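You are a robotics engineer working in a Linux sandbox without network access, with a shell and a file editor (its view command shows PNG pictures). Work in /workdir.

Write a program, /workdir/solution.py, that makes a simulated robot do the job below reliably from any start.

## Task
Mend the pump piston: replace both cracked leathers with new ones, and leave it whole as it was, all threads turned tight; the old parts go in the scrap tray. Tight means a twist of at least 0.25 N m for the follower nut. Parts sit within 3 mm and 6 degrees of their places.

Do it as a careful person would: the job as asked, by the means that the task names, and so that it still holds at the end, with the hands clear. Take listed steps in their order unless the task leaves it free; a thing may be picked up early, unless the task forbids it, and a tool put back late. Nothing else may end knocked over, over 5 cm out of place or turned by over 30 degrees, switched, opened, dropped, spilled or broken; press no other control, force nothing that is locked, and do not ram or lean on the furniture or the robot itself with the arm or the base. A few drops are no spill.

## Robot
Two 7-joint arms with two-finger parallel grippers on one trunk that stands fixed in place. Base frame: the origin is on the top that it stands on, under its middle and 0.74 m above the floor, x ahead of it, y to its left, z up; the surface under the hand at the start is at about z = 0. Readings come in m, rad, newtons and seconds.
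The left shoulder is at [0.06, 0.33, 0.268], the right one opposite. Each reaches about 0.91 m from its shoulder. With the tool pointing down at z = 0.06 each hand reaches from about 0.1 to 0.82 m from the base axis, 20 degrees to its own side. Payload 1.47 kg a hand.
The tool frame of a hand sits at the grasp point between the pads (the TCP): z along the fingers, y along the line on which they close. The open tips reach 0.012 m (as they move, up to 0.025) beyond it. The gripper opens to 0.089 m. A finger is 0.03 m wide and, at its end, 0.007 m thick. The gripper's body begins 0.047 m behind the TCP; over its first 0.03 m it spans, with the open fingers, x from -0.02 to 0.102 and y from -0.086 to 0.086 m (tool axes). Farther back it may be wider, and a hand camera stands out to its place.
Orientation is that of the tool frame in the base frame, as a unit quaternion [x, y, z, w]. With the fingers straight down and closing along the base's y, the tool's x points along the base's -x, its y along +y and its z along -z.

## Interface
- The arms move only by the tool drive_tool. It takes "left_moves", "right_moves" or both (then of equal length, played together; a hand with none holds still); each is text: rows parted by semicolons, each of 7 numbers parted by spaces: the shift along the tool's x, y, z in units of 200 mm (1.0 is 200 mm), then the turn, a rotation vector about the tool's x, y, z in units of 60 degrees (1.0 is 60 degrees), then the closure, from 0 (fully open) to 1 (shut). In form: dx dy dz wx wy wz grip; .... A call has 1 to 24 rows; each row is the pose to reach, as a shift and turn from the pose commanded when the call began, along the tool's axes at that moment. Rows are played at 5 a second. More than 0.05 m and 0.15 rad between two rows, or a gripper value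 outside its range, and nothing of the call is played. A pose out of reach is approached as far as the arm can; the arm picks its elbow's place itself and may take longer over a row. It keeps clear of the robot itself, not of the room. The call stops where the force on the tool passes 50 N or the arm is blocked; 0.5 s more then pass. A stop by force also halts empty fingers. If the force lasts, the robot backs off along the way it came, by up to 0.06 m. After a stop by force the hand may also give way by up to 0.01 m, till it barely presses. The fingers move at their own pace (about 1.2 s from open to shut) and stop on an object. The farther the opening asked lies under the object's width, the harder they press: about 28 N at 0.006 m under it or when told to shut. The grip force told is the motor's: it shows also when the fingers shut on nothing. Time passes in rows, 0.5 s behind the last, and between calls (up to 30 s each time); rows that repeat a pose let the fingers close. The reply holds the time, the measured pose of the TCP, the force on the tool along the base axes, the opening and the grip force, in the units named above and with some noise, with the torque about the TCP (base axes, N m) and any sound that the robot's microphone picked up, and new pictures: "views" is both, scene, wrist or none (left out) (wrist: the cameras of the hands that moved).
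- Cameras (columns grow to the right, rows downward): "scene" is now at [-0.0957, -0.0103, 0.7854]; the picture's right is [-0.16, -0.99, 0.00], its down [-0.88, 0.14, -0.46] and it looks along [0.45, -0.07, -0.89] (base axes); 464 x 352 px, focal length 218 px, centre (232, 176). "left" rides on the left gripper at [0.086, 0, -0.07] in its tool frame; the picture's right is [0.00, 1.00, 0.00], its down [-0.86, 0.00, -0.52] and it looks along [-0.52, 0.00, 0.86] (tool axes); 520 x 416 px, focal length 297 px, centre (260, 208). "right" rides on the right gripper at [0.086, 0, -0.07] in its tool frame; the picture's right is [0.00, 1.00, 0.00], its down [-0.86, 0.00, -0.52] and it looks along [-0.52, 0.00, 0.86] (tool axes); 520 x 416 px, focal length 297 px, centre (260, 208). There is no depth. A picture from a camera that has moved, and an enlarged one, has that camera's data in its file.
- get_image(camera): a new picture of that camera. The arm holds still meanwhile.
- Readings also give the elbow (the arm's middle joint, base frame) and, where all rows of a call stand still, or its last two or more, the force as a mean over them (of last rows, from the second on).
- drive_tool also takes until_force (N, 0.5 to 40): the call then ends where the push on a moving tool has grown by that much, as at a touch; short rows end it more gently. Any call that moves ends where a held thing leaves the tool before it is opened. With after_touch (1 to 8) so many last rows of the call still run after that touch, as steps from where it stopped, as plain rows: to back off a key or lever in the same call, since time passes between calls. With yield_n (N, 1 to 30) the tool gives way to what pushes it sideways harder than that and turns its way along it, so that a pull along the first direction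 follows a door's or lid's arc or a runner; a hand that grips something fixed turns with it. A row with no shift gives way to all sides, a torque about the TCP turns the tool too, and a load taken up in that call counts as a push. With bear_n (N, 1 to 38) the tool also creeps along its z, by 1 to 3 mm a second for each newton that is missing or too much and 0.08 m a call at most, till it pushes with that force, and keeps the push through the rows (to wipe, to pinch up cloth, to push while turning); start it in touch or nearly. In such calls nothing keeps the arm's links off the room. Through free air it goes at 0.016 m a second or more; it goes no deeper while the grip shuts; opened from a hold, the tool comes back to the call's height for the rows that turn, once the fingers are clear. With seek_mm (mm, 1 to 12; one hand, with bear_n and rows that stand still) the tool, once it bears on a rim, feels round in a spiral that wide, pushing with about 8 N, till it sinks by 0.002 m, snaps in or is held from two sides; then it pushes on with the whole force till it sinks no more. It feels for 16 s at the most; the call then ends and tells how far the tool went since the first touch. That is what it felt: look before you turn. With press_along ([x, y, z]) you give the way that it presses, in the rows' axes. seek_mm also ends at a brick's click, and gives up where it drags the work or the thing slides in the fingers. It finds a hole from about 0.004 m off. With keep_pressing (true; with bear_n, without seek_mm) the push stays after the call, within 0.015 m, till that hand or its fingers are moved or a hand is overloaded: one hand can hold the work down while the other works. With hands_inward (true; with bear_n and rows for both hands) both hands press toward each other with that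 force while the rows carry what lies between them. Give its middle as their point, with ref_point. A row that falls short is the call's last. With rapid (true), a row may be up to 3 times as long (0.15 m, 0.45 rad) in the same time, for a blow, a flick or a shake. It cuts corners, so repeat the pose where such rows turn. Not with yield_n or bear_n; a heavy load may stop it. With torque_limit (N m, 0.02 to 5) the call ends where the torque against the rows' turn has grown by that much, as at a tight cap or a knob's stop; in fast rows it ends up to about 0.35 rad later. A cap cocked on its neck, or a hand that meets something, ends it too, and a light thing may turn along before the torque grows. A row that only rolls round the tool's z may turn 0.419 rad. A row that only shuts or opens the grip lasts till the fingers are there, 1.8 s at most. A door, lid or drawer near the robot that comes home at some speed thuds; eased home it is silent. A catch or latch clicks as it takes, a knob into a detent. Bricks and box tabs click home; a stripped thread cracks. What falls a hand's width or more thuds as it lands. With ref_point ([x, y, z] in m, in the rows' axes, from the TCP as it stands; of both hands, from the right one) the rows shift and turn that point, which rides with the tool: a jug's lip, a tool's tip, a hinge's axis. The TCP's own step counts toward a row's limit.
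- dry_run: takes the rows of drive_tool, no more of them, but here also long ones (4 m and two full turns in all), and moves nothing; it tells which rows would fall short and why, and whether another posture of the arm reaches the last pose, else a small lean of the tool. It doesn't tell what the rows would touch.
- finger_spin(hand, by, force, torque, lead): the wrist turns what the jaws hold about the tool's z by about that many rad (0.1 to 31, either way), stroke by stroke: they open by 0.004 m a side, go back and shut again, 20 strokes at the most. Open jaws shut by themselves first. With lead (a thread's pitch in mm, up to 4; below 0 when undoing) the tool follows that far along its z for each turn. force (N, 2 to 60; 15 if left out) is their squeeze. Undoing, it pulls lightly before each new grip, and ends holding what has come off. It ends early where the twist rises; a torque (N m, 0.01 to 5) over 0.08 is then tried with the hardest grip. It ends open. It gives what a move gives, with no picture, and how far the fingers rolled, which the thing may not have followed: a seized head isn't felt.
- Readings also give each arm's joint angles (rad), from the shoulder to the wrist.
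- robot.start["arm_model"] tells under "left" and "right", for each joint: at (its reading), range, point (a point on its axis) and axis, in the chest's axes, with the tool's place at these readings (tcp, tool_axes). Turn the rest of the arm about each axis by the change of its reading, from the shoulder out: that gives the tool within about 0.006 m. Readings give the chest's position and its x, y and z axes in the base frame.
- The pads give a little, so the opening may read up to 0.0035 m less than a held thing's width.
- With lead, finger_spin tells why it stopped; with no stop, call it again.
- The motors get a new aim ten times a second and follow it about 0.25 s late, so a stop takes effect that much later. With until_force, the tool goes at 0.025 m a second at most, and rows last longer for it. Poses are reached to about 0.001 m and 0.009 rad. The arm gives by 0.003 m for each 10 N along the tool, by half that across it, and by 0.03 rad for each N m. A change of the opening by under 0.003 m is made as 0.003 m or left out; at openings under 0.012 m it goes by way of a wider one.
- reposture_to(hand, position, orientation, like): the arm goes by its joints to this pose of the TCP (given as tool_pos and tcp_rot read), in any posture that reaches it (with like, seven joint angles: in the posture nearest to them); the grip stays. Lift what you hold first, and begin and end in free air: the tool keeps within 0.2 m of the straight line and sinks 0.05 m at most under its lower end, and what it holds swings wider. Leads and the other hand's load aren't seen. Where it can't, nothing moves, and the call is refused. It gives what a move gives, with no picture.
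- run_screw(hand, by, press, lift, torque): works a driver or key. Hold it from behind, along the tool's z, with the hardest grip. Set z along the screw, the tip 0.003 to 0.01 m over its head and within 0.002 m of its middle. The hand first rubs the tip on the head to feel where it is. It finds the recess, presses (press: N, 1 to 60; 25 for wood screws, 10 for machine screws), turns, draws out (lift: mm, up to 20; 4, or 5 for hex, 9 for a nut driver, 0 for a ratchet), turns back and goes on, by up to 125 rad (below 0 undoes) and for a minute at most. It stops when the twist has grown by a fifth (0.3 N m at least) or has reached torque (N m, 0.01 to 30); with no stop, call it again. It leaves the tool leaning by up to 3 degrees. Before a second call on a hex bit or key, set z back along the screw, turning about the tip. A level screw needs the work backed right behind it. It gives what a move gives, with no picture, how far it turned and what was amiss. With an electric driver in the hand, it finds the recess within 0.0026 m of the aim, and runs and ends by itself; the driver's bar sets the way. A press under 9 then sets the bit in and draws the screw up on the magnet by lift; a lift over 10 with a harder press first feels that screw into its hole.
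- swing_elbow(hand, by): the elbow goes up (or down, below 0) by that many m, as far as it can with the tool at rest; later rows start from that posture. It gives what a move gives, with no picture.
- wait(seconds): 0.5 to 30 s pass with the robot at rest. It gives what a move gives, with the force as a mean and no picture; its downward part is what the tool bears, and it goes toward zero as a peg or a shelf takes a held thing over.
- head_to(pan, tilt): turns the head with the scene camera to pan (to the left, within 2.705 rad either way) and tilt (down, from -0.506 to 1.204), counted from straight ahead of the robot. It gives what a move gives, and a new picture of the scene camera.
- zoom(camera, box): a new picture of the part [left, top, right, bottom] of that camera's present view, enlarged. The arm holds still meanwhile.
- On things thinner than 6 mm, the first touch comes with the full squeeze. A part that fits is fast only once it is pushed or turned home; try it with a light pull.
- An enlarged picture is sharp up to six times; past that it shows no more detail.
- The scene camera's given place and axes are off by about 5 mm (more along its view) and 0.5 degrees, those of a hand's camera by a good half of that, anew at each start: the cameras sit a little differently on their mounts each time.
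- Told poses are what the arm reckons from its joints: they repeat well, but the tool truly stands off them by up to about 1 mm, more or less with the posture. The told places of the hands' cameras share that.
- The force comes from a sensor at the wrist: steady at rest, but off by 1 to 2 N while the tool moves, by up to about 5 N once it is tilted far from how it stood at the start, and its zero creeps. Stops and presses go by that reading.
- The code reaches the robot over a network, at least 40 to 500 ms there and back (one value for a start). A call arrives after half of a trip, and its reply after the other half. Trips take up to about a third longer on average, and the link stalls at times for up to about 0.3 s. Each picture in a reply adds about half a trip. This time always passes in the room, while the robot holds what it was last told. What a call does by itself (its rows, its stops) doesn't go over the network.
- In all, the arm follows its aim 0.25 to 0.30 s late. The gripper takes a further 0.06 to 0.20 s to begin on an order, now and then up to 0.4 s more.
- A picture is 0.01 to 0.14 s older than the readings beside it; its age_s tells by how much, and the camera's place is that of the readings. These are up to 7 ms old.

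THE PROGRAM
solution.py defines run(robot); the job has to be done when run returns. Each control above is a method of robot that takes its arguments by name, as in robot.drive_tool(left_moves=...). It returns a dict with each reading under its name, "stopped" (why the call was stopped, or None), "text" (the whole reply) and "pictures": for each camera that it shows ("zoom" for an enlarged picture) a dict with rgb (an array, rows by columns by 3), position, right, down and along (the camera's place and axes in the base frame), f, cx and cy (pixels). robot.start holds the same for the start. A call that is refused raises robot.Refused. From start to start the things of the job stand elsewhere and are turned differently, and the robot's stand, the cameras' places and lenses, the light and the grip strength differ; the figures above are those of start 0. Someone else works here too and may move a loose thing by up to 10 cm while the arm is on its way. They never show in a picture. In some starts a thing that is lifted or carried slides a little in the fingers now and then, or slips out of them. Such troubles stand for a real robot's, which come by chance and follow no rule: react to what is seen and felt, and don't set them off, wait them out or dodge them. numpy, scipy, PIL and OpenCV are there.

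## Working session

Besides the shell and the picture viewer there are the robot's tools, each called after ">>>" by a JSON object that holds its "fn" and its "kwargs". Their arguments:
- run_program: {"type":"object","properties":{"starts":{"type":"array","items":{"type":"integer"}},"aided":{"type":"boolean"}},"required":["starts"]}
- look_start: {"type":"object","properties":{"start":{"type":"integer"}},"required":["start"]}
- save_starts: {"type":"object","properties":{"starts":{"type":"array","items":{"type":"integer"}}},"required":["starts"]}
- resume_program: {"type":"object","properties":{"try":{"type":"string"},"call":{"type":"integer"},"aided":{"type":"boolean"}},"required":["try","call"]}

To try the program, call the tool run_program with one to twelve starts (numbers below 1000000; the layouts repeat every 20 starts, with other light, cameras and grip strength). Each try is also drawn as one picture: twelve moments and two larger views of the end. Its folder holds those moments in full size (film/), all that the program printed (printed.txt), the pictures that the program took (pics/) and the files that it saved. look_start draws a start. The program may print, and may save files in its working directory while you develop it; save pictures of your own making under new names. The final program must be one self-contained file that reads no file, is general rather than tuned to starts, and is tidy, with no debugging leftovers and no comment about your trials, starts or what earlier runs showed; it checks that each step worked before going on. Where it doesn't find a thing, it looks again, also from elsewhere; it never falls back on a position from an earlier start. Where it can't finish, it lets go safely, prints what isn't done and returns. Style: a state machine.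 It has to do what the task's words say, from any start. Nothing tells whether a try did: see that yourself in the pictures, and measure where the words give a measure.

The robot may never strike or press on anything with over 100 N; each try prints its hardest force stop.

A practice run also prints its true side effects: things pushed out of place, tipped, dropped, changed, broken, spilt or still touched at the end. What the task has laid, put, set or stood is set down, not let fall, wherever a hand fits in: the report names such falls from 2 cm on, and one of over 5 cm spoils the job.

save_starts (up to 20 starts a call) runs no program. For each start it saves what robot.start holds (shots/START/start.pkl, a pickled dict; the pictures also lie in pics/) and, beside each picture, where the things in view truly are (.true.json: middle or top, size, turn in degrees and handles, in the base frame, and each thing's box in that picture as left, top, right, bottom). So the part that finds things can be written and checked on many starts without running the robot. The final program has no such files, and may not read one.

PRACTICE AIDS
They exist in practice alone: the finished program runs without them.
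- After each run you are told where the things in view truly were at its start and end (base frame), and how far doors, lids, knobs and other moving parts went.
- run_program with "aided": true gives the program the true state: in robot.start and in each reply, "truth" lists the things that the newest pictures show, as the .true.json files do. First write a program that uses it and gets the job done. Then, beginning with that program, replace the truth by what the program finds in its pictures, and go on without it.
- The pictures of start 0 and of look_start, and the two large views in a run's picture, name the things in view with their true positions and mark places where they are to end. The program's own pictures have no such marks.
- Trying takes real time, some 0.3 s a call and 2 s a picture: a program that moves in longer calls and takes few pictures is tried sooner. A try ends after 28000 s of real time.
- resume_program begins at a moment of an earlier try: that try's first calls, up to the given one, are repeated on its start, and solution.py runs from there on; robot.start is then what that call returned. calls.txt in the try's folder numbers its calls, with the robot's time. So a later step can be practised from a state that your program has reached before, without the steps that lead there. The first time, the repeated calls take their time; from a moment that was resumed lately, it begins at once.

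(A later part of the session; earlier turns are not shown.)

```bash
cd /workdir && cat src/c_find.py src/d_arm.py
```

```text
class Overhead:
    """A picture as it lies on a level plane, for a search round one place."""
    CELL = 1.5 * MM
    ROW, COLUMN = np.mgrid[-28:29, -28:29] * CELL
    DISTANCE = np.hypot(ROW, COLUMN)

    def __init__(self, view, z, around, reach, mask):
        steps = np.arange(-reach - 0.03, reach + 0.03, self.CELL)
        self.xs, self.ys, self.z = around[0] + steps, around[1] + steps, z
        self.within = np.hypot(steps[:, None], steps[None, :]) <= reach
        self.view, self.flatten = view, partial(view.flatten, xs=self.xs, ys=self.ys, z=z)
        self.shown = self.flatten(mask)

    def mean_over(self, image, mask, factor=1.0):
        return cv2.filter2D((image * self.shown).astype(np.float32), -1, (mask * factor / mask.sum()).astype(np.float32))

    def mean_between(self, image, inner, outer):
        return self.mean_over(image, (self.DISTANCE >= inner) & (self.DISTANCE < outer))

    def peaks(self, score, least, count):
        score, places = score * self.within, []
        while len(places) < count and score.max() > least:
            i, j = np.unravel_index(np.argmax(score), score.shape)
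            places.append(np.array([self.xs[i], self.ys[j], self.z]))
            score[max(i - 16, 0):i + 17, max(j - 16, 0):j + 17] = 0
        return places

    def rings(self, shape, tint):
        """Likely places of a level ring whose top face lies in the plane, the best first."""
        edges, twice = edge_field(self.flatten(self.view.logs), 0.8), 2 * np.arctan2(self.ROW, self.COLUMN)
        hole, face = shape.inner[0][0], shape.outer[0][0]
        roundness = 0
        for radius in (hole, (face + shape.radius) / 2):
            rim = np.exp(-((self.DISTANCE - radius) / self.CELL) ** 2)
            roundness += self.mean_over(edges[..., 0], rim, np.cos(twice)) + self.mean_over(edges[..., 1], rim, np.sin(twice))
        tinted = self.mean_between(tint(self.flatten(self.view.colour)), 0.0122, face - 2 * MM)
        return self.peaks(np.maximum(roundness, 0) / 2 * tinted, 0.12, 6)

    def patches(self, image):
        """Places where the image is high over about a part's size, the clearest first."""
        flat = self.flatten(image)
        return self.peaks(self.mean_between(flat, 0, 0.021) - self.mean_between(flat, 0.030, 0.042), 0.25, 30)


@dataclass
class Placing:
    """Where a thing stands on the table, and how well a picture bears that out."""
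    x: float
    y: float
    yaw: float
    score: float = 1.0

    def to_base(self, points):
        return Rotation.from_euler('z', self.yaw).apply(points) + [self.x, self.y, 0]

    def to_own(self, points):
        return Rotation.from_euler('z', -self.yaw).apply(np.asarray(points) - [self.x, self.y, 0])


def fit_outline(view, image, outline, start, reach, swing, step):
    """Place a flat quadrilateral so that the image is high just inside it and low just outside."""
    corners = np.array(outline, float)
    sides = np.roll(corners, -1, 0) - corners
    inward = unit(np.roll(sides, -1, 0))
    along = np.linspace(0.1, 0.9, 9)[:, None, None]
    lever = np.abs(corners[:, :2]).max()
    best = start
    while True:
        inside, outside = ((corners + along * sides + way * 0.8 * step * inward).reshape(-1, 3) for way in (1, -1))
        spread = np.arange(-round(reach / step), round(reach / step) + 1) * step
        places = np.stack(np.meshgrid(best.x + spread, best.y + spread, [0.0]), -1).reshape(-1, 1, 3)
        tried = []
        for yaw in best.yaw + np.linspace(-swing, swing, 2 * int(np.ceil(swing * lever / step)) + 1):
            turn = Rotation.from_euler('z', yaw)
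            contrast = view.sample(image, places + turn.apply(inside)) - view.sample(image, places + turn.apply(outside))
            scores = (contrast * view.shows(places + turn.apply(outside))).mean(1)
            tried.append(Placing(*places[np.argmax(scores), 0, :2], yaw, scores.max()))
        best = max(tried, key=lambda placing: placing.score)
        if step < 2.5 * MM or step * view.scale_at(best.to_base(corners).mean(0)) < 2.0:
            return best
        reach, swing, step = 1.5 * step, 1.5 * step / lever, step / 2


def level_outline(length, width, z):
    return [(a * length / 2, b * width / 2, z) for a, b in ((-1, -1), (1, -1), (1, 1), (-1, 1))]


TRAY_RIM = level_outline(0.160, 0.110, 0.028)
PLATE_TOP = level_outline(0.140, 0.080, 0.010)
LEAFLET_SHEET = [(0, -0.21, 0), (0.134, -0.21, 0.265), (0.134, 0.21, 0.265), (0, 0.21, 0)]


# ------------------------------------------------------------------ moving

DOWN = Rotation.from_quat([0, 1, 0, 0])
FULL_GAP = 0.0889
TRAVEL_HEIGHTS = (0.22, 0.27, 0.34, 0.40)   # of the TCP
ELBOW_OUT = (1.15, -0.7, -0.31, 1.51, -0.27, 2.29, -1.4)    # a posture that leaves the other arm most room


def wrap(angle):
    return (angle + np.pi) % (2 * np.pi) - np.pi


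def pointing_down(yaw, lean=0.0):
    return Rotation.from_euler('z', yaw) * DOWN * Rotation.from_euler('y', lean)


def tip_length(gap):
    """How far the finger tips stand out beyond the TCP at this opening."""
    return np.interp(gap, (0.018, 0.036, 0.053, 0.071, 0.089), (0.0255, 0.0247, 0.0226, 0.0188, 0.0125))


@dataclass
class Pose:
    position: np.ndarray
    turn: Rotation

    @property
    def yaw(self):
        _, _, z, w = (self.turn * DOWN.inv()).as_quat()
        return wrap(2 * np.arctan2(z, w))

    @property
    def slant(self):
        return (Rotation.from_euler('z', -self.yaw) * self.turn * DOWN.inv()).as_rotvec()

    def raised(self, by):
        return Pose(self.position + by * UP, self.turn)

    def at_height(self, z):
        return self.raised(z - self.position[2])

    def is_near(self, other, distance, angle):
        return np.linalg.norm(self.position - other.position) < distance \
            and (self.turn.inv() * other.turn).magnitude() < angle

    def to_base(self, points):
        return self.position + self.turn.apply(points)

    def to_tool(self, points):
        return self.turn.inv().apply(points - self.position)


def between(start, end, swing, shares):
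    """Poses along the straight line, the yaw changing by swing on the way."""
    yaw, first, last = start.yaw, start.slant, end.slant
    return [Pose(start.position + share * (end.position - start.position),
                 Rotation.from_euler('z', yaw + share * swing)
                 * Rotation.from_rotvec(first + share * (last - first)) * DOWN) for share in shares]


class Arm:
    """One arm with its hand and its camera."""

    def __init__(self, robot, side):
        self.robot, self.side = robot, side
        self.outward = 1 if side == 'left' else -1
        self.read(robot.start)
        self.closure = 1 - min(self.gap, FULL_GAP) / FULL_GAP
        self.model = {key: np.array(value, float) for key, value in robot.start['arm_model'][side].items()}
        self.chest = np.array(robot.start['chest position'])
        picture = robot.start['pictures'][side]
        self.lens = View(picture, self.pose.to_tool(np.array(picture['position'])))
        self.lens.axes = self.pose.turn.inv().apply(self.lens.axes)
        self.mount_error = np.zeros(6)
        self.table_colour = np.zeros(3)
        self.parked = False
        self.overhead = self.pose       # where the hand last was at a travelling height
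        self.missed = []                # goals that it fell short of

    def read(self, reply):
        def reading(name):
            return np.array(reply[f'{self.side}_{name}'], float)

        self.pose = Pose(reading('tool_pos'), Rotation.from_quat(reading('tcp_rot')))
        self.gap = float(reading('finger_gap'))
        self.force, self.torque = reading('contact_force'), reading('ft_torque')
        self.joints = reading('joint angles')
        return reply

    def rows(self, poses):
        """The poses as rows for drive_tool; turns run on past half a circle without a jump."""
        rows, last = [], np.array([0.0, 0.0, 0.0, 1.0])
        for pose in poses:
            quaternion = (self.pose.turn.inv() * pose.turn).as_quat()
            last = quaternion if quaternion @ last >= 0 else -quaternion
            turn = unit(last[:3]) * 2 * np.arctan2(np.linalg.norm(last[:3]), last[3])
            numbers = [*self.pose.to_tool(pose.position) / 0.2, *turn / np.radians(60), self.closure]
            rows.append(' '.join(f'{number:.5f}' for number in numbers))
        return {f'{self.side}_moves': '; '.join(rows)}

    def drive(self, poses, **options):
        self.parked = False
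        if self.pose.position[2] > TRAVEL_HEIGHTS[0] - 5 * MM:
            self.overhead = self.pose
        return self.read(self.robot.drive_tool(**self.rows(poses), **options))['stopped']

    def tool_at(self, joints):
        model = self.model
        position, turn = model['tcp'], Rotation.from_matrix(model['tool_axes'].T)
        for point, axis, change in reversed(list(zip(model['point'], model['axis'], joints - model['at']))):
            step = Rotation.from_rotvec(axis * change)
            position, turn = point + step.apply(position - point), step * turn
        return Pose(position + self.chest, turn)

    def distance_to(self, point):
        """From the shoulder, seen from above."""
        return np.linalg.norm((point - self.model['point'][0])[:2])

    def bearing(self, pose):
        """The direction from the shoulder to a pose, seen from above."""
        x, y, _ = pose.position - self.model['point'][0]
        return np.arctan2(y, x)

    def upright_posture(self, pose):
        """The joint angles that reach a pose with the elbow in the upright plane through hand and shoulder."""
        bearing = self.bearing(pose)
        guess = [-self.outward * bearing, 0, 0, 1.6, 0, 1.4, wrap(self.outward * (pose.yaw - bearing) - np.pi)]

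        def misfit(joints):
            tool = self.tool_at(joints)
            return [*100 * (tool.position - pose.position), *20 * (tool.turn.inv() * pose.turn).as_rotvec(), joints[2]]

        return least_squares(misfit, guess).x

    def wrist_at(self, pose):
        """About where the last joint will stand at this pose."""
        turn = pose.yaw - self.pose.yaw - self.bearing(pose) + self.bearing(self.pose)
        return wrap(self.joints[-1] + self.outward * turn)

    def swing(self, start, end):
        """The change of yaw between two poses that keeps the last joint off its ends."""
        change, carried = wrap(end.yaw - start.yaw), self.bearing(end) - self.bearing(start)
        if abs(change - carried) < 0.3:
            return change
        return carried + self.outward * (self.wrist_at(end) - self.wrist_at(start))

    def sweep(self, start, route, stride):
        """Poses along a route, a stride apart at most; 1 rad of yaw counts as 0.1 m."""
        poses = []
        for first, last in zip([start, *route], route):
            swing = self.swing(first, last)
            count = 1 + int(max(np.linalg.norm(last.position - first.position), 0.1 * abs(swing)) / stride)
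            poses += between(first, last, swing, np.arange(1, count + 1) / count)
        return poses

    def can_follow(self, route):
        try:
            return 'every row is in reach' in self.robot.dry_run(**self.rows(self.sweep(self.pose, route, 0.18)))['text']
        except self.robot.Refused:
            return False

    def glide(self, goal, step, **options):
        """Go straight to goal in rows of that step at most. Returns why it stopped, if it did."""
        for _ in range(12):
            swing = self.swing(self.pose, goal)
            turn = abs(swing) + np.linalg.norm(goal.slant - self.pose.slant)
            needed = max(np.linalg.norm(goal.position - self.pose.position) / step, turn / 0.13, 1)
            ease = [0.3, 0.65] if needed > 2 and step > 0.01 else []
            lengths = np.cumsum([*ease, *[1] * int(np.ceil(needed - 2 * sum(ease))), *ease[::-1]])
            poses = between(self.pose, goal, swing, lengths / lengths[-1])
            stopped = self.drive(poses[:22], **options)
            if stopped or len(poses) <= 22:
                return stopped
        return 'it gets no nearer'

    def move(self, goal, step=0.035, **options):
        stopped = self.glide(goal, step, **options)
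        if stopped:
            raise Trouble(stopped.split(';')[0])
        if not self.pose.is_near(goal, 6 * MM, 0.06):
            self.missed.append(goal)
            raise OutOfReach(f'the {self.side} arm fell short of its goal')

    def settle(self, goal, within=0.3 * MM):
        """Work off the little that a move leaves over."""
        for _ in range(4):
            miss = goal.position - self.pose.position
            if np.hypot(miss[0], miss[1]) < within and abs(miss[2]) < 2.5 * within:
                return
            self.move(goal)

    def open_to(self, gap):
        self.closure = float(np.clip(1 - gap / FULL_GAP, 0, 1))
        self.drive([self.pose] * 2)

    def shut(self):
        self.closure = 1.0
        self.drive([self.pose] * 3)

    def spin(self, **options):
        reply = self.read(self.robot.finger_spin(hand=self.side, **options))
        self.closure = 1 - min(self.gap, FULL_GAP) / FULL_GAP
        return reply['stopped'] or ''

    def draw_back(self):
        """Gently up to a travelling height: straight up, or else the way that the hand came down."""
        for goal in (self.pose.at_height(TRAVEL_HEIGHTS[0]), self.overhead):
            if self.pose.position[2] < TRAVEL_HEIGHTS[0] - 5 * MM:
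                self.glide(goal, 5 * MM, until_force=15)

    def climb(self):
        """Up to where the arm has free air all round."""
        if self.pose.position[2] < 0.33:
            self.glide(self.pose.at_height(0.33), 0.035)
        x, y, z = self.pose.position
        self.glide(Pose(np.array([np.clip(x, 0.25, 0.33), y, max(z, 0.40)]), self.pose.turn), 0.04)

    def reposture(self, goal, like):
        try:
            self.read(self.robot.reposture_to(hand=self.side, position=goal.position.tolist(),
                                              orientation=goal.turn.as_quat().tolist(), like=list(map(float, like))))
        except self.robot.Refused:
            self.glide(goal, 0.04)

    def straighten(self):
        """Bring the elbow upright again: long moves and turns let the arm's posture wander."""
        self.climb()
        goal = Pose(self.pose.position, pointing_down(1.6 * self.outward))
        self.reposture(goal, self.upright_posture(goal))

    def park(self):
        """Up and out to its own side, clear of the work and of the scene camera's view."""
        if not self.parked:
            rest = Pose(np.array([0.25, 0.32 * self.outward, 0.55]), pointing_down(self.outward))
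            self.climb()
            self.glide(Pose(rest.position, self.pose.turn), 0.04)
            self.reposture(rest, ELBOW_OUT)
            self.parked = True

    def view_of(self, picture):
        """A picture of the hand's camera, placed by the tool's reading and the camera's learnt mount."""
        view = View(picture)
        self.pose = Pose(self.pose.position, Rotation.from_matrix(view.axes.T @ self.lens.axes))
        position, axes = remount(self.lens.position, self.lens.axes, self.mount_error)
        view.position, view.axes = self.pose.to_base(position), self.pose.turn.apply(axes)
        return view

    def look(self):
        view = self.view_of(self.robot.get_image(camera=self.side)['pictures'][self.side])
        self.table_colour = view.balance(self.pose.position).table
        return view

    def look_closely(self, point, half=0.04):
        box = self.lens.box_round(self.pose.to_tool(point), half)
        view = self.view_of(self.robot.zoom(camera=self.side, box=box)['pictures']['zoom'])
        view.colour -= self.table_colour
        return view


def remount(position, axes, error):
    """A camera's place and axes, put right by a shift and a turn in its own axes."""
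    return position + error[:3] @ axes, Rotation.from_rotvec(error[3:]).as_matrix().T @ axes


def hand_points(gap):
    """Points on the outside of the fingers, the gripper and its camera, in the tool frame."""
    tip, half = tip_length(gap), gap / 2
    flank = ((tip, half), (tip, half + 0.007), (tip - 0.012, half + 0.011), (tip - 0.025, half + 0.014),
             (tip - 0.040, half + 0.020), (-0.035, half + 0.035))
    points = [(x, way * y, z) for z, y in flank for way in (1, -1) for x in (-0.015, 0, 0.015)]
    blocks = (((-0.015, 0.015), half + 0.047, (-0.09, -0.05)),      # knuckles
              ((-0.032, 0.032), 0.053, (-0.10, -0.044)),            # gripper
              ((-0.043, 0.043), 0.053, (-0.22, -0.11)),             # wrist
              ((-0.062, 0.105), 0.018, (-0.135, -0.075)),           # fittings
              ((0.075, 0.105), 0.016, (-0.075, -0.063)))            # camera
    for xs, y, zs in blocks:
        points += itertools.product(*(np.linspace(low, high, 2 + int((high - low) / 0.022)) for low, high in (xs, (-y, y), zs)))
    return np.array(points)


def box_distance(points, placing, length, width, top, at=(0, 0)):
    x, y, z = placing.to_own(points).T
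    beyond = np.abs(x - at[0]) - length / 2, np.abs(y - at[1]) - width / 2, z - top
    return np.linalg.norm(np.maximum(beyond, 0), axis=0)


def post_distance(points, middle, radius, top):
    beyond = np.linalg.norm(points[:, :2] - middle[:2], axis=1) - radius, points[:, 2] - top
    return np.linalg.norm(np.maximum(beyond, 0), axis=0)
```

```bash
cd /workdir && cat src/e_bench.py
```

```text
# ------------------------------------------------------------------ what is known of the table

@dataclass(eq=False)
class Part:
    name: str
    shape: Shape                # as it lies
    tint: object                # how like its own colour a pixel is
    grip_depth: float           # of the finger tips under its top face
    scrap: bool = False
    missing: bool = False
    fallen: bool = False        # it may lie in any way
    top: np.ndarray = None      # middle of the top face, where it was last seen
    axis: tuple = (0, 0, 1)     # stands out of the top face
    doubted: list = field(default_factory=list)     # places at which it was thought to be, and could not be taken

    @property
    def width(self):
        return 2 * self.shape.radius

    @property
    def centre(self):
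        return self.top - self.shape.height / 2 * np.array(self.axis)

    @property
    def is_leather(self):
        return self.shape in (LEATHER, UPTURNED)

    @property
    def shapes(self):
        """The shapes that it can show."""
        return (LEATHER, UPTURNED) if self.is_leather else (self.shape,)

    def doubt(self):
        self.doubted.append(self.centre)
        self.missing = True

    def is_ruled_out(self, place):
        return sum(np.linalg.norm(place - other) < 0.03 for other in self.doubted) > 1

    def stand_at(self, top):
        self.top, self.axis, self.missing, self.fallen = top, UP, False, False

    def turn_over(self):
        """Count the other face as the top one."""
        self.top, self.axis = 2 * self.centre - self.top, -self.axis
        self.shape = {LEATHER: UPTURNED, UPTURNED: LEATHER}.get(self.shape, self.shape)

    def face_for(self, turn):
        """The face that a hand turned so takes as the top one, as its middle and its axis."""
        if not self.is_leather and turn.apply([0.6, 0, -0.8]) @ self.axis < 0:
            return 2 * self.centre - self.top, -self.axis
        return self.top, self.axis


class Bench:
    """The things on the table, as far as the pictures have shown them."""

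    def __init__(self):
        self.leaflet = self.tray = self.plate = self.stud = None
        self.first_view = None          # the head's picture before the work began
        self.old = [Part(f'{which} cracked leather', LEATHER, dark, 14 * MM, scrap=True) for which in ('lower', 'upper')]
        self.new = [Part(f'{which} new leather', LEATHER, orange, 13.5 * MM, missing=True) for which in ('lower', 'upper')]
        self.spacer = Part('spacer', SPACER, grey, 21 * MM)
        self.nut = Part('follower nut', NUT, brass, 13 * MM)
        self.parts = [*self.old, *self.new, self.spacer, self.nut]
        self.stack = [self.old[0], self.spacer, self.old[1], self.nut]
        self.mended = [self.new[0], self.spacer, self.new[1], self.nut]
        self.held = None
        self.scrapped = []

    @property
    def stripped(self):
        return not any(part.scrap for part in self.stack)

    @property
    def stack_top(self):
        return self.stack[-1].top[2] if self.stack else SEATS[0]

    def lost(self):
        return next((part for part in self.parts if part.missing), None)

    def lose(self, part, near):
        part.top, part.axis, part.missing, part.fallen = np.append(near[:2], part.shape.height), UP, True, True
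        self.held = None
        self.scrapped = [other for other in self.scrapped if other is not part]

    def loose(self):
        return [part for part in self.parts if part is not self.held and part not in self.stack and not part.missing]

    def place_piston(self, x, y, yaw):
        self.plate, self.stud = Placing(x, y, yaw), np.array([x, y, STUD_TOP])
        for part, seat in zip(self.stack, SEATS):
            part.stand_at(self.on_axis(seat))

    def on_axis(self, z):
        return np.array([self.stud[0], self.stud[1], z])

    def next_seat(self, part):
        """The height of a part's top face when it has been slid on: the nut stays on top of the thread."""
        return SEATS[len(self.stack)] + (6 * MM if part is self.nut else 0.0)

    def round_stud(self, shape, top):
        """The shape as it looks at that place: on the piston the stud hides some of it."""
        on_piston = np.linalg.norm(top[:2] - self.stud[:2]) < 5 * MM
        return replace(shape, post=STUD_TOP - top[2]) if on_piston else shape

    def floor_at(self, point):
        in_tray = np.all(np.abs(self.tray.to_own(point)[:2]) < (0.08, 0.055))
        return TRAY_FLOOR if in_tray else 0.0

    def clearance(self, points, apart_from=None):
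        """How near these points come to anything that stands on the table."""
        distances = [post_distance(points, part.centre, part.shape.radius + 4 * MM * part.fallen,
                                   part.centre[2] + part.shape.radius if part.fallen else part.top[2])
                     for part in self.loose() if part is not apart_from]
        if self.plate:
            distances += [box_distance(points, self.plate, 0.140, 0.080, 0.012),
                          box_distance(points, self.plate, 0.090, 0.058, 0.045),
                          post_distance(points, self.stud, 0.026, self.stack_top),
                          post_distance(points, self.stud, 0.015, STUD_TOP)]
        if self.tray:
            for way in (1, -1):
                distances += [box_distance(points, self.tray, 0.160, 0.005, 0.028, (0, way * 0.0525)),
                              box_distance(points, self.tray, 0.005, 0.110, 0.028, (way * 0.0775, 0))]
        if self.leaflet:
            x, _, z = self.leaflet.to_own(points).T
            before_sheet = 0.9 * (-x) + 0.42 * z
            distances.append(np.maximum(before_sheet, box_distance(points, self.leaflet, 0.2, 0.42, 0.268, (0.1, 0))) - 0.008)
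        else:
            distances.append(points[:, 2] - 0.27)
        return min(distance.min() for distance in distances)

    def sheet_mask(self, view):
        """Zero where the leaflet is in the picture: its drawings are no parts."""
        return view.mask_without(*[self.leaflet.to_base(LEAFLET_SHEET)] if self.leaflet else [])

    def piston_mask(self, view):
        clamp = self.plate.to_base(PLATE_TOP + level_outline(0.140, 0.080, 0.0) + level_outline(0.090, 0.058, 0.045))
        column = np.concatenate([disc(self.on_axis(z), 0.026) for z in (0.045, self.stack_top)] + [disc(self.stud, 0.01)])
        return view.mask_without(clamp, column)

    def find_leaflet(self, view):
        found = fit_outline(view, white(view.colour), LEAFLET_SHEET, Placing(0.35, 0, 0), 0.4, 1.4, 0.02)
        if found.score > 0.3:
            self.leaflet = found

    def find_tray(self, view):
        start, reach = (self.tray, 0.13) if self.tray else (Placing(0.3, 0, 0), 0.6)
        found = fit_outline(view, green(view.colour), TRAY_RIM, start, reach, np.pi / 2, 0.016)
        floor = found.to_base([(x, y, 0.02) for x in np.linspace(-0.07, 0.07, 9) for y in np.linspace(-0.045, 0.045, 7)])
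        if found.score < 0.45 or view.sample(green(view.colour), floor).mean() < 0.45:
            return False
        found.yaw = start.yaw + wrap(2 * (found.yaw - start.yaw)) / 2
        for part in self.scrapped:
            part.top = found.to_base(self.tray.to_own(part.top))
        self.tray = found
        return True

    def find_piston(self, view):
        plate = fit_outline(view, orange(view.colour) * self.sheet_mask(view), PLATE_TOP,
                            Placing(0.3, 0, 0), 0.5, np.pi / 2, 0.012)
        nuts = self.rings(view, NUT_ON_STUD, brass, SEATS[-1], (plate.x, plate.y), 0.03) if plate.score > 0.35 else []
        if nuts:
            self.place_piston(*nuts[0].top[:2], plate.yaw)

    def rings(self, view, shape, tint, z, around, reach):
        """The level rings of one kind that a picture shows, the clearest first."""
        fits = [fit_ring(view, shape, place, UP, sliding(3 * MM))
                for place in Overhead(view, z, around, reach, self.sheet_mask(view)).rings(shape, tint)]
        return sorted((fit for fit in fits if is_like(fit, tint)), key=lambda fit: -fit.support)

    def is_taken(self, point, part):
        """Whether another loose part is known to lie there."""
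        return any(np.linalg.norm(point[:2] - other.centre[:2]) < 0.025 for other in self.loose()
                   if other is not part and (other.tint is part.tint or part.fallen))

    def find_level(self, view, part, around, reach):
        """Look for a part that lies level on the table: at its last place, else round the one given."""
        if not part.missing:
            fit = fit_ring(view, part.shape, part.top, UP, sliding(12 * MM))
            if is_like(fit, part.tint):
                part.top = fit.top
                return True
        for fit in self.rings(view, part.shape, part.tint, part.shape.height, around, reach):
            if not self.is_taken(fit.top, part) and np.linalg.norm(fit.top[:2] - self.stud[:2]) > 0.03:
                part.stand_at(fit.top)
                return True
        return False

    def tinted(self, view, part):
        """How like the part each pixel is, off the piston."""
        colour = cv2.GaussianBlur(view.colour, (0, 0), 1.2)
        return part.tint(colour) * unlike_table(colour) * self.piston_mask(view)

    def likely_places(self, view, part, around, reach):
        """Where a part that may lie in any way could have its centre, with the support that a fit needs there."""
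        if view.shows_parts:
            signs, needed = self.tinted(view, part) * self.sheet_mask(view), 0.55
        else:
            signs, needed = view.change_from(self.first_view) * self.piston_mask(view), 0.45
        patches = Overhead(view, 0.014, around, reach, view.mask_without()).patches(signs)
        places = [(part.centre, 0.38)] * (not part.missing) + [(place, needed) for place in patches]
        return [(place, needed) for place, needed in places if 0 < place[0] and np.linalg.norm(place) < 0.95
                and view.shows(place) and not self.is_taken(place, part) and not part.is_ruled_out(place)][:6]

    def find_tumbled(self, view, part, place, needed):
        """Look in a close picture for a part that may lie in any way."""
        fit = fit_tumbled(view, part.shapes, place, self.tinted(view, part))
        if fit.support < needed or self.is_taken(fit.top, part):
            return False
        lowest = min(fit.top[2] - depth * fit.axis[2] - radius * np.hypot(*fit.axis[:2]) for radius, depth in fit.shape.outer)
        above = lowest - self.floor_at(fit.top)
        sight = fit.top - view.position
        part.top = fit.top - sight * above / sight[2] if above < 0.012 else fit.top
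        part.shape, part.axis, part.missing, part.fallen = fit.shape, fit.axis, False, True
        if part.axis[2] < {LEATHER: -0.35, UPTURNED: 0.35}.get(part.shape, 0.0):
            part.turn_over()
        return True

    def is_in_tray(self, view, part):
        return self.floor_at(part.top) > 0 and green(view.sample(view.colour, disc(part.top, 0.022))).mean() < 0.5


def is_like(fit, tint):
    return fit.support > 0.5 and tint(fit.colour).mean() > 0.5


def disc(middle, radius):
    x, y = np.mgrid[-1:1:13j, -1:1:13j].reshape(2, -1)
    return middle + radius * np.stack([x, y, 0 * x], -1)[np.hypot(x, y) <= 1]
```

```bash
cd /workdir && sed -n 1,330p src/f_job.py
```

```text
# ------------------------------------------------------------------ the job

APPROACH = 0.07         # from this height over its goal the hand goes straight down
LEEWAY = 6 * MM         # a goal has to be in reach this far to each side
YAWS = np.radians(np.arange(-180, 180, 15))
LEANS = (0.0, 0.2, -0.2, 0.35, -0.35)       # above zero the camera's side of the hand is up
MOST_STEPS, MOST_REPEATS = 150, 5           # the job is given up after so many states, or the same trouble so often


class Job:
    """The state machine. Each state does one step and checks it; what is known picks the next."""

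    def __init__(self, robot):
        self.robot = robot
        self.arms = [Arm(robot, 'right'), Arm(robot, 'left')]
        self.arm = self.holder = None               # the arm that works on the piston, the arm that holds a part
        self.home_yaw = 0.0
        self.bench = Bench()
        self.held_top = self.held_axis = None       # the held part in the tool frame
        self.calibrated = self.tight = self.inspected = False

    def run(self):
        state, troubles = self.survey, Counter()
        for _ in range(MOST_STEPS):
            try:
                state = state() or self.next_state()
            except (Trouble, self.robot.Refused) as trouble:
                print(f'{state.__name__}: {trouble}')
                state = self.regroup if isinstance(trouble, OutOfReach) else self.recover
                troubles[str(trouble)] += 1
            if state is None or MOST_REPEATS in troubles.values():
                break
        self.finish()

    def next_state(self):
        bench = self.bench
        if self.arm is None:
            return self.survey
        if not self.calibrated:
            return self.calibrate
        if bench.held:
            if bench.held.scrap:
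                return self.scrap
            if bench.held.shape is UPTURNED and self.held_well():
                return self.turn_over
            return self.thread_on if bench.stripped and self.holder is self.arm and self.held_well() else self.lay_aside
        if bench.lost():
            return self.search
        if self.wanted():
            return self.fetch
        if not bench.stripped:
            return self.unscrew if bench.stack[-1] is bench.nut else self.pull_off
        if not self.tight:
            return self.tighten
        return None if self.inspected else self.inspect

    def wanted(self):
        """The loose part that has to be picked up next, if any."""
        bench = self.bench
        for part in bench.old:
            if part not in bench.stack and part not in bench.scrapped:
                return part
        return bench.mended[len(bench.stack)] if bench.stripped and len(bench.stack) < len(SEATS) else None

    # ---- ways for the hand

    def route(self, arm, goal, *then):
        """A clear way up, across and down to goal that the arm can follow, and on to the poses after it."""
        points = hand_points(arm.gap)
        start = arm.pose
        hub = np.array([0.3, (start.position[1] + goal.position[1]) / 2, 0.0])
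        for detour in (False, True):
            for height in TRAVEL_HEIGHTS:
                level = max(height, goal.position[2])
                across = [Pose(hub + level * UP, goal.turn)] * detour + [goal.at_height(level)]
                route = [start.at_height(max(level, start.position[2])), *across]
                swept = arm.sweep(route[0], route[1:], 0.025)
                if self.bench.clearance(np.concatenate([pose.to_base(points) for pose in swept])) > 0.025:
                    if arm.can_follow([*route, goal, *then]):
                        return [*route, goal]
                    break
        return None

    def follow(self, arm, route):
        """Go along a route; far from the work, where things may stand that are not known, by touch."""
        for pose in route:
            if not arm.pose.is_near(pose, 3 * MM, 0.02):
                far = self.bench.plate and np.linalg.norm(pose.position[:2] - self.bench.stud[:2]) > 0.5
                arm.move(pose, **{'until_force': 15} if far else {})
                self.check_hold()

    def travel(self, arm, goal):
        self.make_way_for(arm)
        route = self.route(arm, goal)
        if route is None:
            raise OutOfReach('no way leads there')
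        self.follow(arm, route)

    def make_way_for(self, arm):
        for other in self.arms:
            if other is not arm:
                other.park()
        if arm and (arm.parked or abs(arm.joints[2]) > 0.9) and not self.bench.held:
            arm.straighten()

    def options(self, arm, poses, gap, apart_from=None):
        """Of the poses (as lopsidedness, yaw, lean, pose), those at which the hand has room, the handiest first."""
        points, options = hand_points(gap), []
        for lopsided, yaw, lean, pose in poses:
            hand = pose.to_base(points)
            room = min(self.bench.clearance(hand + rise * UP, apart_from) for rise in (0.0, APPROACH))
            wrist = abs(arm.wrist_at(pose))
            if room > 4 * MM and hand[:, 2].min() > 0 and wrist < 2.8:
                cost = 0.3 * abs(wrap(yaw - self.home_yaw)) + 10 * lopsided + 120 * max(0.0, 0.022 - room) \
                    + 2 * max(0.0, wrist - 2.2) + 3 * sum(pose.is_near(goal, 0.25, 0.4) for goal in arm.missed)
                options.append((cost, yaw, lean, pose))
        return sorted(options, key=lambda option: option[0])

    def plan(self, arm, options):
        """The first option that the arm can reach: its yaw, its lean and the way to above it."""
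        for _, yaw, lean, pose in options:
            square = [Pose(pose.position + LEEWAY * np.array([x, y, -0.7]), pose.turn)
                      for x, y in ((1, 1), (1, -1), (-1, -1), (-1, 1))]
            route = self.route(arm, pose.raised(APPROACH), *square, pose, pose.at_height(TRAVEL_HEIGHTS[0]))
            if route:
                return yaw, lean, route
        return None

    def gripping(self, part, yaw, lean=0.0):
        """The pose at which the fingers take a part across its width."""
        turn = pointing_down(yaw, lean)
        top, axis = part.face_for(turn)
        fingers = turn.apply(UP)
        sideways = fingers - (fingers @ axis) * axis
        depth = part.grip_depth - 0.015 * np.linalg.norm(sideways) - 3 * MM * (axis[2] < 0.99)
        return Pose(top - depth * axis + 0.010 * sideways - tip_length(part.width) * fingers, turn)

    def grips(self, part):
        """The ways to take a loose part: the jaws close across its axis, and the hand can set it level afterwards."""
        for lean, yaw in itertools.product(LEANS + (0.5, -0.5, -0.65) * part.fallen, YAWS):
            turn = pointing_down(yaw, lean)
            x, y, z = turn.inv().apply(part.face_for(turn)[1])
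            slant = np.arctan2(x, -z)
            if abs(y) < 0.2 and -0.5 < slant < 1.2:
                yield abs(slant) + 2 * abs(y), yaw, lean, self.gripping(part, yaw, lean)

    def carrying(self, top, yaw, lean=0.0):
        """The pose at which the held part has its top face there, level but for the lean."""
        turn = pointing_down(yaw)
        turn = tilt_onto(turn.apply(self.held_axis), UP) * turn * Rotation.from_euler('y', lean)
        return Pose(top - turn.apply(self.held_top), turn).raised(self.bench.held.shape.radius * abs(np.sin(lean)))

    def placings(self, spot, yaws):
        """The ways to set the held part down on a spot."""
        top = spot + self.bench.held.shape.height * UP
        return ((abs(lean), yaw, lean, self.carrying(top, yaw, lean)) for lean in LEANS[:3] for yaw in yaws)

    def over_piston(self, z):
        return Pose(self.bench.on_axis(z), pointing_down(self.home_yaw))

    # ---- holding

    def grip(self, arm, part):
        arm.shut()
        if abs(arm.gap - part.width) > 4 * MM:
            raise Trouble(f'the fingers did not close on the {part.name}')
        self.take_hold(arm, part)

    def take_hold(self, arm, part):
        top, axis = part.face_for(arm.pose.turn)
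        self.bench.held, self.holder = part, arm
        self.held_top = arm.pose.to_tool(top) * [1, 0, 1]
        self.held_axis = unit(arm.pose.turn.inv().apply(axis) * [1, 0, 1])
        arm.closure = 1.0

    def has_dropped(self):
        return self.bench.held and self.holder.gap < self.bench.held.width - 8 * MM

    def check_hold(self):
        if self.has_dropped():
            raise Trouble(f'the {self.bench.held.name} has left the fingers')

    def measure_held(self):
        """See how the part lies in the fingers."""
        arm, part = self.holder, self.bench.held
        view = arm.look_closely(arm.pose.to_base(self.held_top - 6 * MM * self.held_axis))
        top, axis = arm.pose.to_base(self.held_top), arm.pose.turn.apply(self.held_axis)
        shapes = part.shapes if part.fallen else [part.shape]
        x, y, z = arm.pose.turn.as_matrix().T
        for reach in (1, 3):
            freedoms = [shift(x, reach * 5 * MM), shift(y, MM), shift(z, reach * 4 * MM, 1.3 * MM), tilt(y, reach * 0.15)]
            fits = {shape: fit_ring(view, self.bench.round_stud(shape, top), top, axis, freedoms) for shape in shapes}
            shape, fit = max(fits.items(), key=lambda item: item[1].support)
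            if fit.support > 0.42:
                part.shape = shape
                self.held_top, self.held_axis = arm.pose.to_tool(fit.top), arm.pose.turn.inv().apply(fit.axis)
                return
        self.check_hold()
        raise Trouble(f'the {part.name} is not seen in the fingers')

    def held_well(self):
        part = self.bench.held
        depth = tip_length(part.width) - self.held_top[2]
        return self.held_axis[2] < -np.cos(0.12) and abs(self.held_top[0]) < 7 * MM \
            and abs(depth - part.grip_depth) < 5.5 * MM

    def let_go(self):
        arm, part = self.holder, self.bench.held
        part.stand_at(arm.pose.to_base(self.held_top))
        arm.open_to(arm.gap + 9 * MM)
        self.bench.held = None

    def set_down(self, spot, yaw, lean):
        """Lower the held part till it stands on that spot, let go and draw back."""
        arm, part = self.holder, self.bench.held
        top = spot + part.shape.height * UP
        self.follow(arm, [self.carrying(top + 0.045 * UP, yaw, lean)])
        self.measure_held()
        goal = self.carrying(top, yaw, lean)
        stopped = arm.glide(goal.raised(8 * MM), 5 * MM, until_force=4) \
            or arm.glide(goal.raised(-12 * MM), 2 * MM, until_force=2)
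        self.check_hold()
        if not stopped or arm.pose.position[2] - goal.position[2] > 7 * MM:
            raise Trouble(f'the {part.name} did not come to rest where it should')
        self.let_go()
        part.top[2] = top[2]
        arm.move(arm.pose.raised(APPROACH), 0.015)

    # ---- looking

    def head_views(self, around):
        """The head's picture and enlarged parts of it, each with the means to enlarge a spot."""
        self.make_way_for(None)
        head = View(self.robot.head_to(pan=0.0, tilt=1.1)['pictures']['scene']).balance(around)

        def enlarge(point, half=0.05):
            view = View(self.robot.zoom(camera='scene', box=head.box_round(point, half))['pictures']['zoom'])
            view.colour -= head.table
            return view

        yield head, enlarge
        for side in (0, 0.25, -0.25):
            yield enlarge(np.array([around[0], around[1] + side, 0.03]), 0.27), enlarge

    def hand_views(self, around):
        """A hand's pictures from above one place after another, each with the means to enlarge a spot."""
        for ahead, side in ((0, 0), (-0.12, 0.12), (0.12, -0.12), (-0.12, -0.2), (0, 0.25), (0, -0.45), (0, 0.45)):
            place = np.array([max(around[0] + ahead, 0.18), around[1] + side, 0.36])
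            arm = self.arms[int(place[1] > 0.3)]
            self.make_way_for(arm)
            route = self.route(arm, Pose(place, pointing_down(arm.outward * np.pi / 2, 0.5)))
            if route:
                self.follow(arm, route)
                arm.open_to(FULL_GAP)
                yield arm.look(), partial(arm.look_closely, half=0.05)

    def views(self, around):
        return (view for view, _ in itertools.chain(self.head_views(around), self.hand_views(around)))

    def find_loose(self, part, view, enlarge, around, reach):
        bench = self.bench
        if not part.fallen and bench.find_level(view, part, around, reach):
            return True
        return any(bench.find_tumbled(enlarge(place), part, place, needed)
                   for place, needed in bench.likely_places(view, part, around, reach))

    def sight_loose(self, arm, part):
        """Look at a loose part. Returns how far it lies from where it was thought to be."""
        before = part.centre
        if not arm.lens.shows(arm.pose.to_tool(before)):
            return 0.0
        if not self.find_loose(part, arm.look(), arm.look_closely, before, 0.14):
            part.doubt()
            raise Trouble(f'the {part.name} is not where it was')
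        return np.linalg.norm(part.centre - before)

    def sight_on_piston(self, part, z, reach):
        """Look for a part on the stud near that height, and measure how high it stands."""
        top = self.bench.on_axis(z)
        view = self.arm.look_closely(top)
        fit = fit_ring(view, self.bench.round_stud(part.shape, top), top, UP, [*sliding(MM), shift(UP, reach)])
        if fit.support < (0.42 if part.tint(fit.colour).mean() > 0.4 else 0.68):
            return False
        part.stand_at(self.bench.on_axis(fit.top[2]))
        return True

    def sight_nut(self):
        nut = self.bench.nut
        if not self.sight_on_piston(nut, nut.top[2], 0.012):
            self.bench.stack.remove(nut)
            self.bench.lose(nut, nut.top)
            raise Trouble('the nut is not seen on the piston')

    def is_bare(self, view, spot):
        colour = view.sample(view.colour, disc(spot, 0.04))
        return np.mean(np.abs(colour[:, 1:]).max(1) > 0.13) < 0.04 and np.mean(dark(colour)) < 0.3

    # ---- states: getting ready

    def survey(self):
        """Find the leaflet, the piston, the tray and the new leathers, and choose the arm."""
        bench, middle = self.bench, np.array([0.27, 0.0, 0.0])
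        for view in self.views(middle):
            bench.first_view = bench.first_view or view
            if not bench.leaflet:
                bench.find_leaflet(view)
            if not bench.tray:
                bench.find_tray(view)
            if not view.shows_parts:
                continue
            if not bench.plate:
                bench.find_piston(view)
            for part in bench.new:
                if bench.plate and part.missing:
                    bench.find_level(view, part, bench.stud, 0.55)
            if bench.tray and bench.plate and not bench.lost():
                break
        else:
            raise Trouble('the piston, the tray or a new leather is not found')
        for arm, turn in itertools.product(self.arms, (1.6, 2.2, 1.0)):
            self.make_way_for(arm)
            self.home_yaw = arm.outward * turn
            if self.route(arm, self.over_piston(TRAVEL_HEIGHTS[0]), self.over_piston(0.11)):
                self.arm = arm
                return
        raise OutOfReach('no arm reaches the piston')

    def calibrate(self):
```

```bash
cd /workdir && sed -n 331,660p src/f_job.py
```

```text
        """Look at the nut from several sides to learn where the stud stands and how the hand's camera sits."""
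        bench, arm = self.bench, self.arm
        arm.open_to(FULL_GAP)
        nut, sightings = bench.on_axis(SEATS[-1]), []
        for z, yaw in ((0.27, 0.0), (0.19, 1.5), (0.19, -1.5), (0.19, 0.0)):
            goal = Pose(np.array([nut[0], nut[1], z]), pointing_down(self.home_yaw + yaw))
            if not sightings:
                self.travel(arm, goal)
                arm.look()
            elif arm.can_follow([goal]):
                arm.move(goal)
            view = arm.look_closely(nut, 0.045)
            fit = fit_ring(view, NUT_ON_STUD, nut, UP, [*sliding(0.012 if sightings else 0.02), shift(UP, 6 * MM, 2 * MM)])
            if fit.support < 0.6:
                self.arm = bench.plate = None
                raise Trouble('the nut is not seen on the piston')
            nut = nut if sightings else fit.top
            sightings.append((view.position, view.axes, view.axes @ (fit.top - view.position)))

        def misfit(unknowns):
            error, top = unknowns[:6], np.append(unknowns[6:], SEATS[-1])
            seen = [position + local @ axes for *told, local in sightings for position, axes in [remount(*told, error)]]
            return np.concatenate([(np.array(seen) - top).ravel() / (0.25 * MM), error[:3] / (4 * MM), error[3:] / 0.006])

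        solution = least_squares(misfit, np.append(np.zeros(6), nut[:2]), x_scale=MM)
        if np.abs(solution.fun).max() > 5:
            raise Trouble('the looks at the nut disagree')
        arm.mount_error = solution.x[:6]
        bench.place_piston(*solution.x[6:], bench.plate.yaw)
        self.calibrated = True

    # ---- states: taking the piston apart

    def reach_round(self, part):
        """Bring the open fingers down round a part on the piston."""
        arm = self.arm
        goal = self.gripping(part, self.home_yaw)
        if np.linalg.norm(goal.position - arm.pose.position) < 0.012 and arm.gap > part.width + 6 * MM:
            arm.open_to(part.width + 0.016)
            arm.move(goal)
        else:
            self.travel(arm, self.over_piston(0.195))
            arm.open_to(part.width + 0.016)
            arm.move(goal, 5 * MM, until_force=5)
        arm.settle(goal)

    def unscrew(self):
        """Turn the nut off its thread and lift it."""
        arm, nut = self.arm, self.bench.nut
        for _ in range(5):
            self.reach_round(nut)
            if 'come off' in arm.spin(by=-31, force=30, lead=-1.4):
                break
            self.sight_nut()
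        else:
            raise Trouble('the nut does not come off')
        nut.top = arm.pose.to_base([0, 0, tip_length(nut.width) - nut.grip_depth])
        self.take_hold(arm, nut)
        self.lift_off()

    def pull_off(self):
        """Lift the top leather or the spacer off the stud."""
        part = self.bench.stack[-1]
        self.reach_round(part)
        self.grip(self.arm, part)
        self.lift_off()

    def lift_off(self):
        arm, part = self.arm, self.bench.stack.pop()
        rise = STUD_TOP + 6 * MM + part.shape.height - part.top[2]
        arm.move(arm.pose.raised(max(rise, 5 * MM)), 5 * MM, until_force=15)
        self.check_hold()
        arm.move(arm.pose.at_height(TRAVEL_HEIGHTS[0]), 0.02)
        self.measure_held()

    def free_spots(self):
        """Places on the table near the piston with room for the held part and the hand, the handiest first."""
        bench, part, spots = self.bench, self.bench.held, []
        for radius, angle in itertools.product((0.13, 0.16, 0.19, 0.22), YAWS):
            spot = bench.on_axis(0.0) + radius * np.array([np.cos(angle), np.sin(angle), 0.0])
            room = bench.clearance(spot[None])
            robot_room = min(np.linalg.norm(spot[:2] - foot) for foot in ((0, 0), (0.03, 0.26), (0.03, -0.26)))
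            if room > 0.05 and robot_room > 0.14 and spot[0] > 0.1 and not bench.floor_at(spot):
                options = self.options(self.holder, self.placings(spot, YAWS[::3]), part.width + 0.016)
                if options:
                    cost = options[0][0] + 4 * radius + 20 * max(0.0, 0.085 - room) + 10 * max(0.0, 0.22 - robot_room)
                    spots.append((cost, spot, options))
        return [entry[1:] for entry in sorted(spots, key=lambda entry: entry[0])]

    def lay_aside(self):
        """Set the held part down on a bare spot: to keep it for later, or to take it anew."""
        arm, part = self.holder, self.bench.held
        covered = []
        for spot, options in self.free_spots()[:20]:
            plan = all(np.linalg.norm(spot - other) > 0.05 for other in covered) and self.plan(arm, options[:3])
            if plan:
                yaw, lean, route = plan
                self.follow(arm, route[:-1])
                if self.is_bare(arm.look(), spot):
                    self.set_down(spot, yaw, lean)
                    self.sight_loose(arm, part)
                    return
                covered.append(spot)
        raise OutOfReach(f'there is no free spot for the {part.name}')

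    def scrap(self):
        """Set a cracked leather down in the free half of the tray."""
        bench, arm, part = self.bench, self.holder, self.bench.held
        for _ in range(4):
            before = bench.tray
            slots = [before.to_base([way * 0.036, 0, TRAY_FLOOR]) for way in (1, -1)]
            spot = max(slots, key=lambda slot: bench.clearance(slot[None] + 0.04 * UP) - 0.01 * np.linalg.norm(slot - bench.stud))
            plan = self.plan(arm, self.options(arm, self.placings(spot, YAWS), part.width + 9 * MM))
            if plan is None:
                if arm is not self.arm or not self.held_well():
                    return self.lay_aside
                raise OutOfReach('the tray is out of reach')
            yaw, lean, route = plan
            self.follow(arm, route[:-1])
            if not bench.find_tray(arm.look()):
                self.search_tray()
            elif np.linalg.norm(bench.tray.to_own(spot) - before.to_own(spot)) < 5 * MM:
                break
        else:
            raise Trouble('the tray does not stay in its place')
        self.set_down(spot, yaw, lean)
        bench.scrapped.append(part)
        if not bench.is_in_tray(arm.look(), part):
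            bench.lose(part, part.top)

    def search_tray(self):
        if not any(self.bench.find_tray(view) for view in self.views(self.bench.tray.to_base(np.zeros(3)))):
            raise Trouble('the tray is not found')

    # ---- states: building it up

    def hover_over(self, arm, part):
        """Bring the open hand over a loose part. Returns the yaw and lean to take it with, or None if out of reach."""
        gap = part.width + 0.014
        self.make_way_for(arm)
        for _ in range(4):
            plan = self.plan(arm, self.options(arm, self.grips(part), gap, part))
            if plan is None:
                return None
            yaw, lean, route = plan
            self.follow(arm, route[:-1])
            arm.open_to(gap)
            shape = part.shape
            if self.sight_loose(arm, part) < LEEWAY and part.shape is shape:
                return yaw, lean
        raise Trouble(f'the {part.name} does not stay in its place')

    def fetch(self):
        """Pick a loose part up, looking at it again on the way down."""
        part = self.wanted()
        for arm in sorted(self.arms, key=lambda each: each.distance_to(part.top) - 0.45 * (each is self.arm)):
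            grip = self.hover_over(arm, part)
            if grip:
                break
        else:
            part.doubt()
            raise OutOfReach(f'no hand reaches the {part.name}')
        gently = {'step': 5 * MM, 'until_force': 4}
        for height in (APPROACH, 0.0):
            arm.move(self.gripping(part, *grip).raised(height), **gently if part.fallen or not height else {})
            if (height or not part.fallen) and self.sight_loose(arm, part) > 5 * MM:
                raise Trouble(f'the {part.name} has moved')
        arm.settle(self.gripping(part, *grip), 0.6 * MM)
        self.grip(arm, part)
        arm.move(arm.pose.raised(0.04), 0.01)
        self.measure_held()

    def turn_over(self):
        """Hand a leather that lies cup up to the other hand, which takes it from the opposite side."""
        giver, part = self.holder, self.bench.held
        taker = next(arm for arm in self.arms if arm is not giver)
        offering = Pose(np.array([0.30, 0.02 * giver.outward, 0.42]), pointing_down(giver.outward * np.pi / 2, np.pi / 2))
        giver.straighten()
        self.follow(giver, [offering])
        self.measure_held()
        part.top, part.axis = giver.pose.to_base(self.held_top), giver.pose.turn.apply(self.held_axis)
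        across = unit(np.cross(giver.pose.turn.apply([0, 1, 0]), part.axis))
        turn = Rotation.from_matrix(np.transpose([np.cross(across, part.axis), across, part.axis]))
        if turn.apply([1, 0, 0])[0] < 0:
            turn = turn * Rotation.from_euler('z', np.pi)
        beyond = part.shape.height - part.grip_depth + tip_length(part.width)
        taking = Pose(part.top - beyond * part.axis, turn)
        taker.open_to(part.width + 0.016)
        taker.straighten()
        try:
            taker.move(Pose(taking.to_base([0, 0, -0.08]), turn))
            taker.move(taking, 4 * MM, until_force=4)
            taker.settle(taking, 0.6 * MM)
            part.turn_over()
            self.grip(taker, part)
            giver.open_to(FULL_GAP)
        finally:
            if self.holder is giver:
                part.shape = UPTURNED
                taker.open_to(FULL_GAP)
            for arm in (taker, giver):
                arm.glide(Pose(arm.pose.to_base([0, 0, -0.05]), arm.pose.turn), 0.01)
        giver.park()
        taker.straighten()
        self.measure_held()

    def thread_on(self):
        """Slide the held part down the stud onto its seat."""
        bench, arm, part = self.bench, self.arm, self.bench.held
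        self.travel(arm, self.carrying(bench.on_axis(STUD_TOP + part.shape.height + 0.012), self.home_yaw))
        self.measure_held()
        if not self.held_well():
            return
        seat = bench.next_seat(part)
        mouth = STUD_TOP + part.shape.inner[-1][1] + 2.5 * MM
        start = self.carrying(bench.on_axis(mouth), self.home_yaw)
        arm.move(start, 5 * MM, until_force=6)
        arm.settle(start)
        stopped = arm.glide(arm.pose.raised(seat - mouth), 2.25 * MM, until_force=12)
        self.check_hold()
        if stopped and arm.pose.to_base(self.held_top)[2] > seat + 2 * MM:
            arm.drive([arm.pose] * 4, bear_n=8, seek_mm=3)
        self.measure_held()
        if abs(arm.pose.to_base(self.held_top)[2] - seat) > 2.5 * MM:
            raise Trouble(f'the {part.name} does not go down onto its seat')
        self.let_go()
        part.stand_at(bench.on_axis(part.top[2]))
        if part is not bench.nut:
            arm.move(arm.pose.at_height(0.2), 0.015)
            if not self.sight_on_piston(part, seat, 6 * MM):
                bench.lose(part, part.top)
                raise Trouble(f'the {part.name} is not seen on its seat')
        bench.stack.append(part)

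    def tighten(self):
        """Run the nut down its thread till the twist is there, and see that it sits on the leather."""
        arm, nut = self.arm, self.bench.nut
        for _ in range(5):
            self.reach_round(nut)
            stopped = arm.spin(by=31, force=30, lead=1.5, torque=TIGHTEN_TO)
            self.sight_nut()
            if 'torque asked for' in stopped:
                if abs(nut.top[2] - SEATS[-1]) > 1.5 * MM:
                    print('The nut binds above its seat and is set on anew.')
                    return self.unscrew
                self.tight = True
                return None
        raise Trouble('the nut does not get tight')

    def inspect(self):
        """A last look with the hands clear: the cracked leathers have to lie in the tray."""
        bench = self.bench
        self.arm.draw_back()
        around = bench.tray.to_base(np.zeros(3))
        view = next((view for view in self.views(around) if view.shows_parts and bench.find_tray(view)), None)
        if view is None:
            raise Trouble('the tray is not found')
        for part in bench.old:
            if not bench.is_in_tray(view, part):
                bench.lose(part, part.top)
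        self.inspected = not bench.lost()

    # ---- states: when something has gone wrong

    def recover(self):
        """Get the hands clear, and note a part that has left the fingers."""
        bench = self.bench
        if bench.held:
            self.holder.shut()
        if self.has_dropped():
            bench.lose(bench.held, self.holder.pose.position)
        for arm in self.arms:
            if not arm.parked:
                if not (bench.held and arm is self.holder):
                    arm.open_to(max(arm.gap + 6 * MM, 0.06))
                arm.draw_back()

    def regroup(self):
        """Get the hands clear and start again from upright postures."""
        self.recover()
        for arm in self.arms:
            if not arm.parked:
                arm.straighten()

    def search(self):
        """Find a part that has fallen or has been moved: on the stud, or else on the table."""
        bench, part = self.bench, self.bench.lost()
        around = part.top
        if part.fallen and len(bench.stack) < len(SEATS) and np.linalg.norm(around[:2] - bench.stud[:2]) < 0.06:
            self.travel(self.arm, self.over_piston(0.2))
            if self.sight_on_piston(part, bench.next_seat(part), 6 * MM):
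                bench.stack.append(part)
                return
        near, wide = self.hand_views(around), self.head_views(around)
        for view, enlarge in itertools.chain(itertools.islice(near, 1), wide, near):
            if self.find_loose(part, view, enlarge, view.aim, 0.45 if view.shows_parts else 0.9):
                return
        raise Trouble(f'the {part.name} is not found')

    def finish(self):
        """Set down what is still in hand, take the hands away and say how things stand."""
        bench = self.bench
        if bench.held:
            self.holder.glide(self.holder.pose.at_height(0.0), 5 * MM, until_force=4)
            self.let_go()
        for arm in self.arms:
            arm.draw_back()
        self.make_way_for(None)
        undone = [f'the {part.name} is not in the scrap tray' for part in bench.old if part not in bench.scrapped]
        undone += [f'the {part.name} is not on the piston' for part in bench.mended if part not in bench.stack]
        undone += ['the nut is not turned tight'] * (not self.tight)
        print('Not done: ' + '; '.join(undone) + '.' if undone else 'The piston is mended and the nut is tight.')


def run(robot):
    Job(robot).run()
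```

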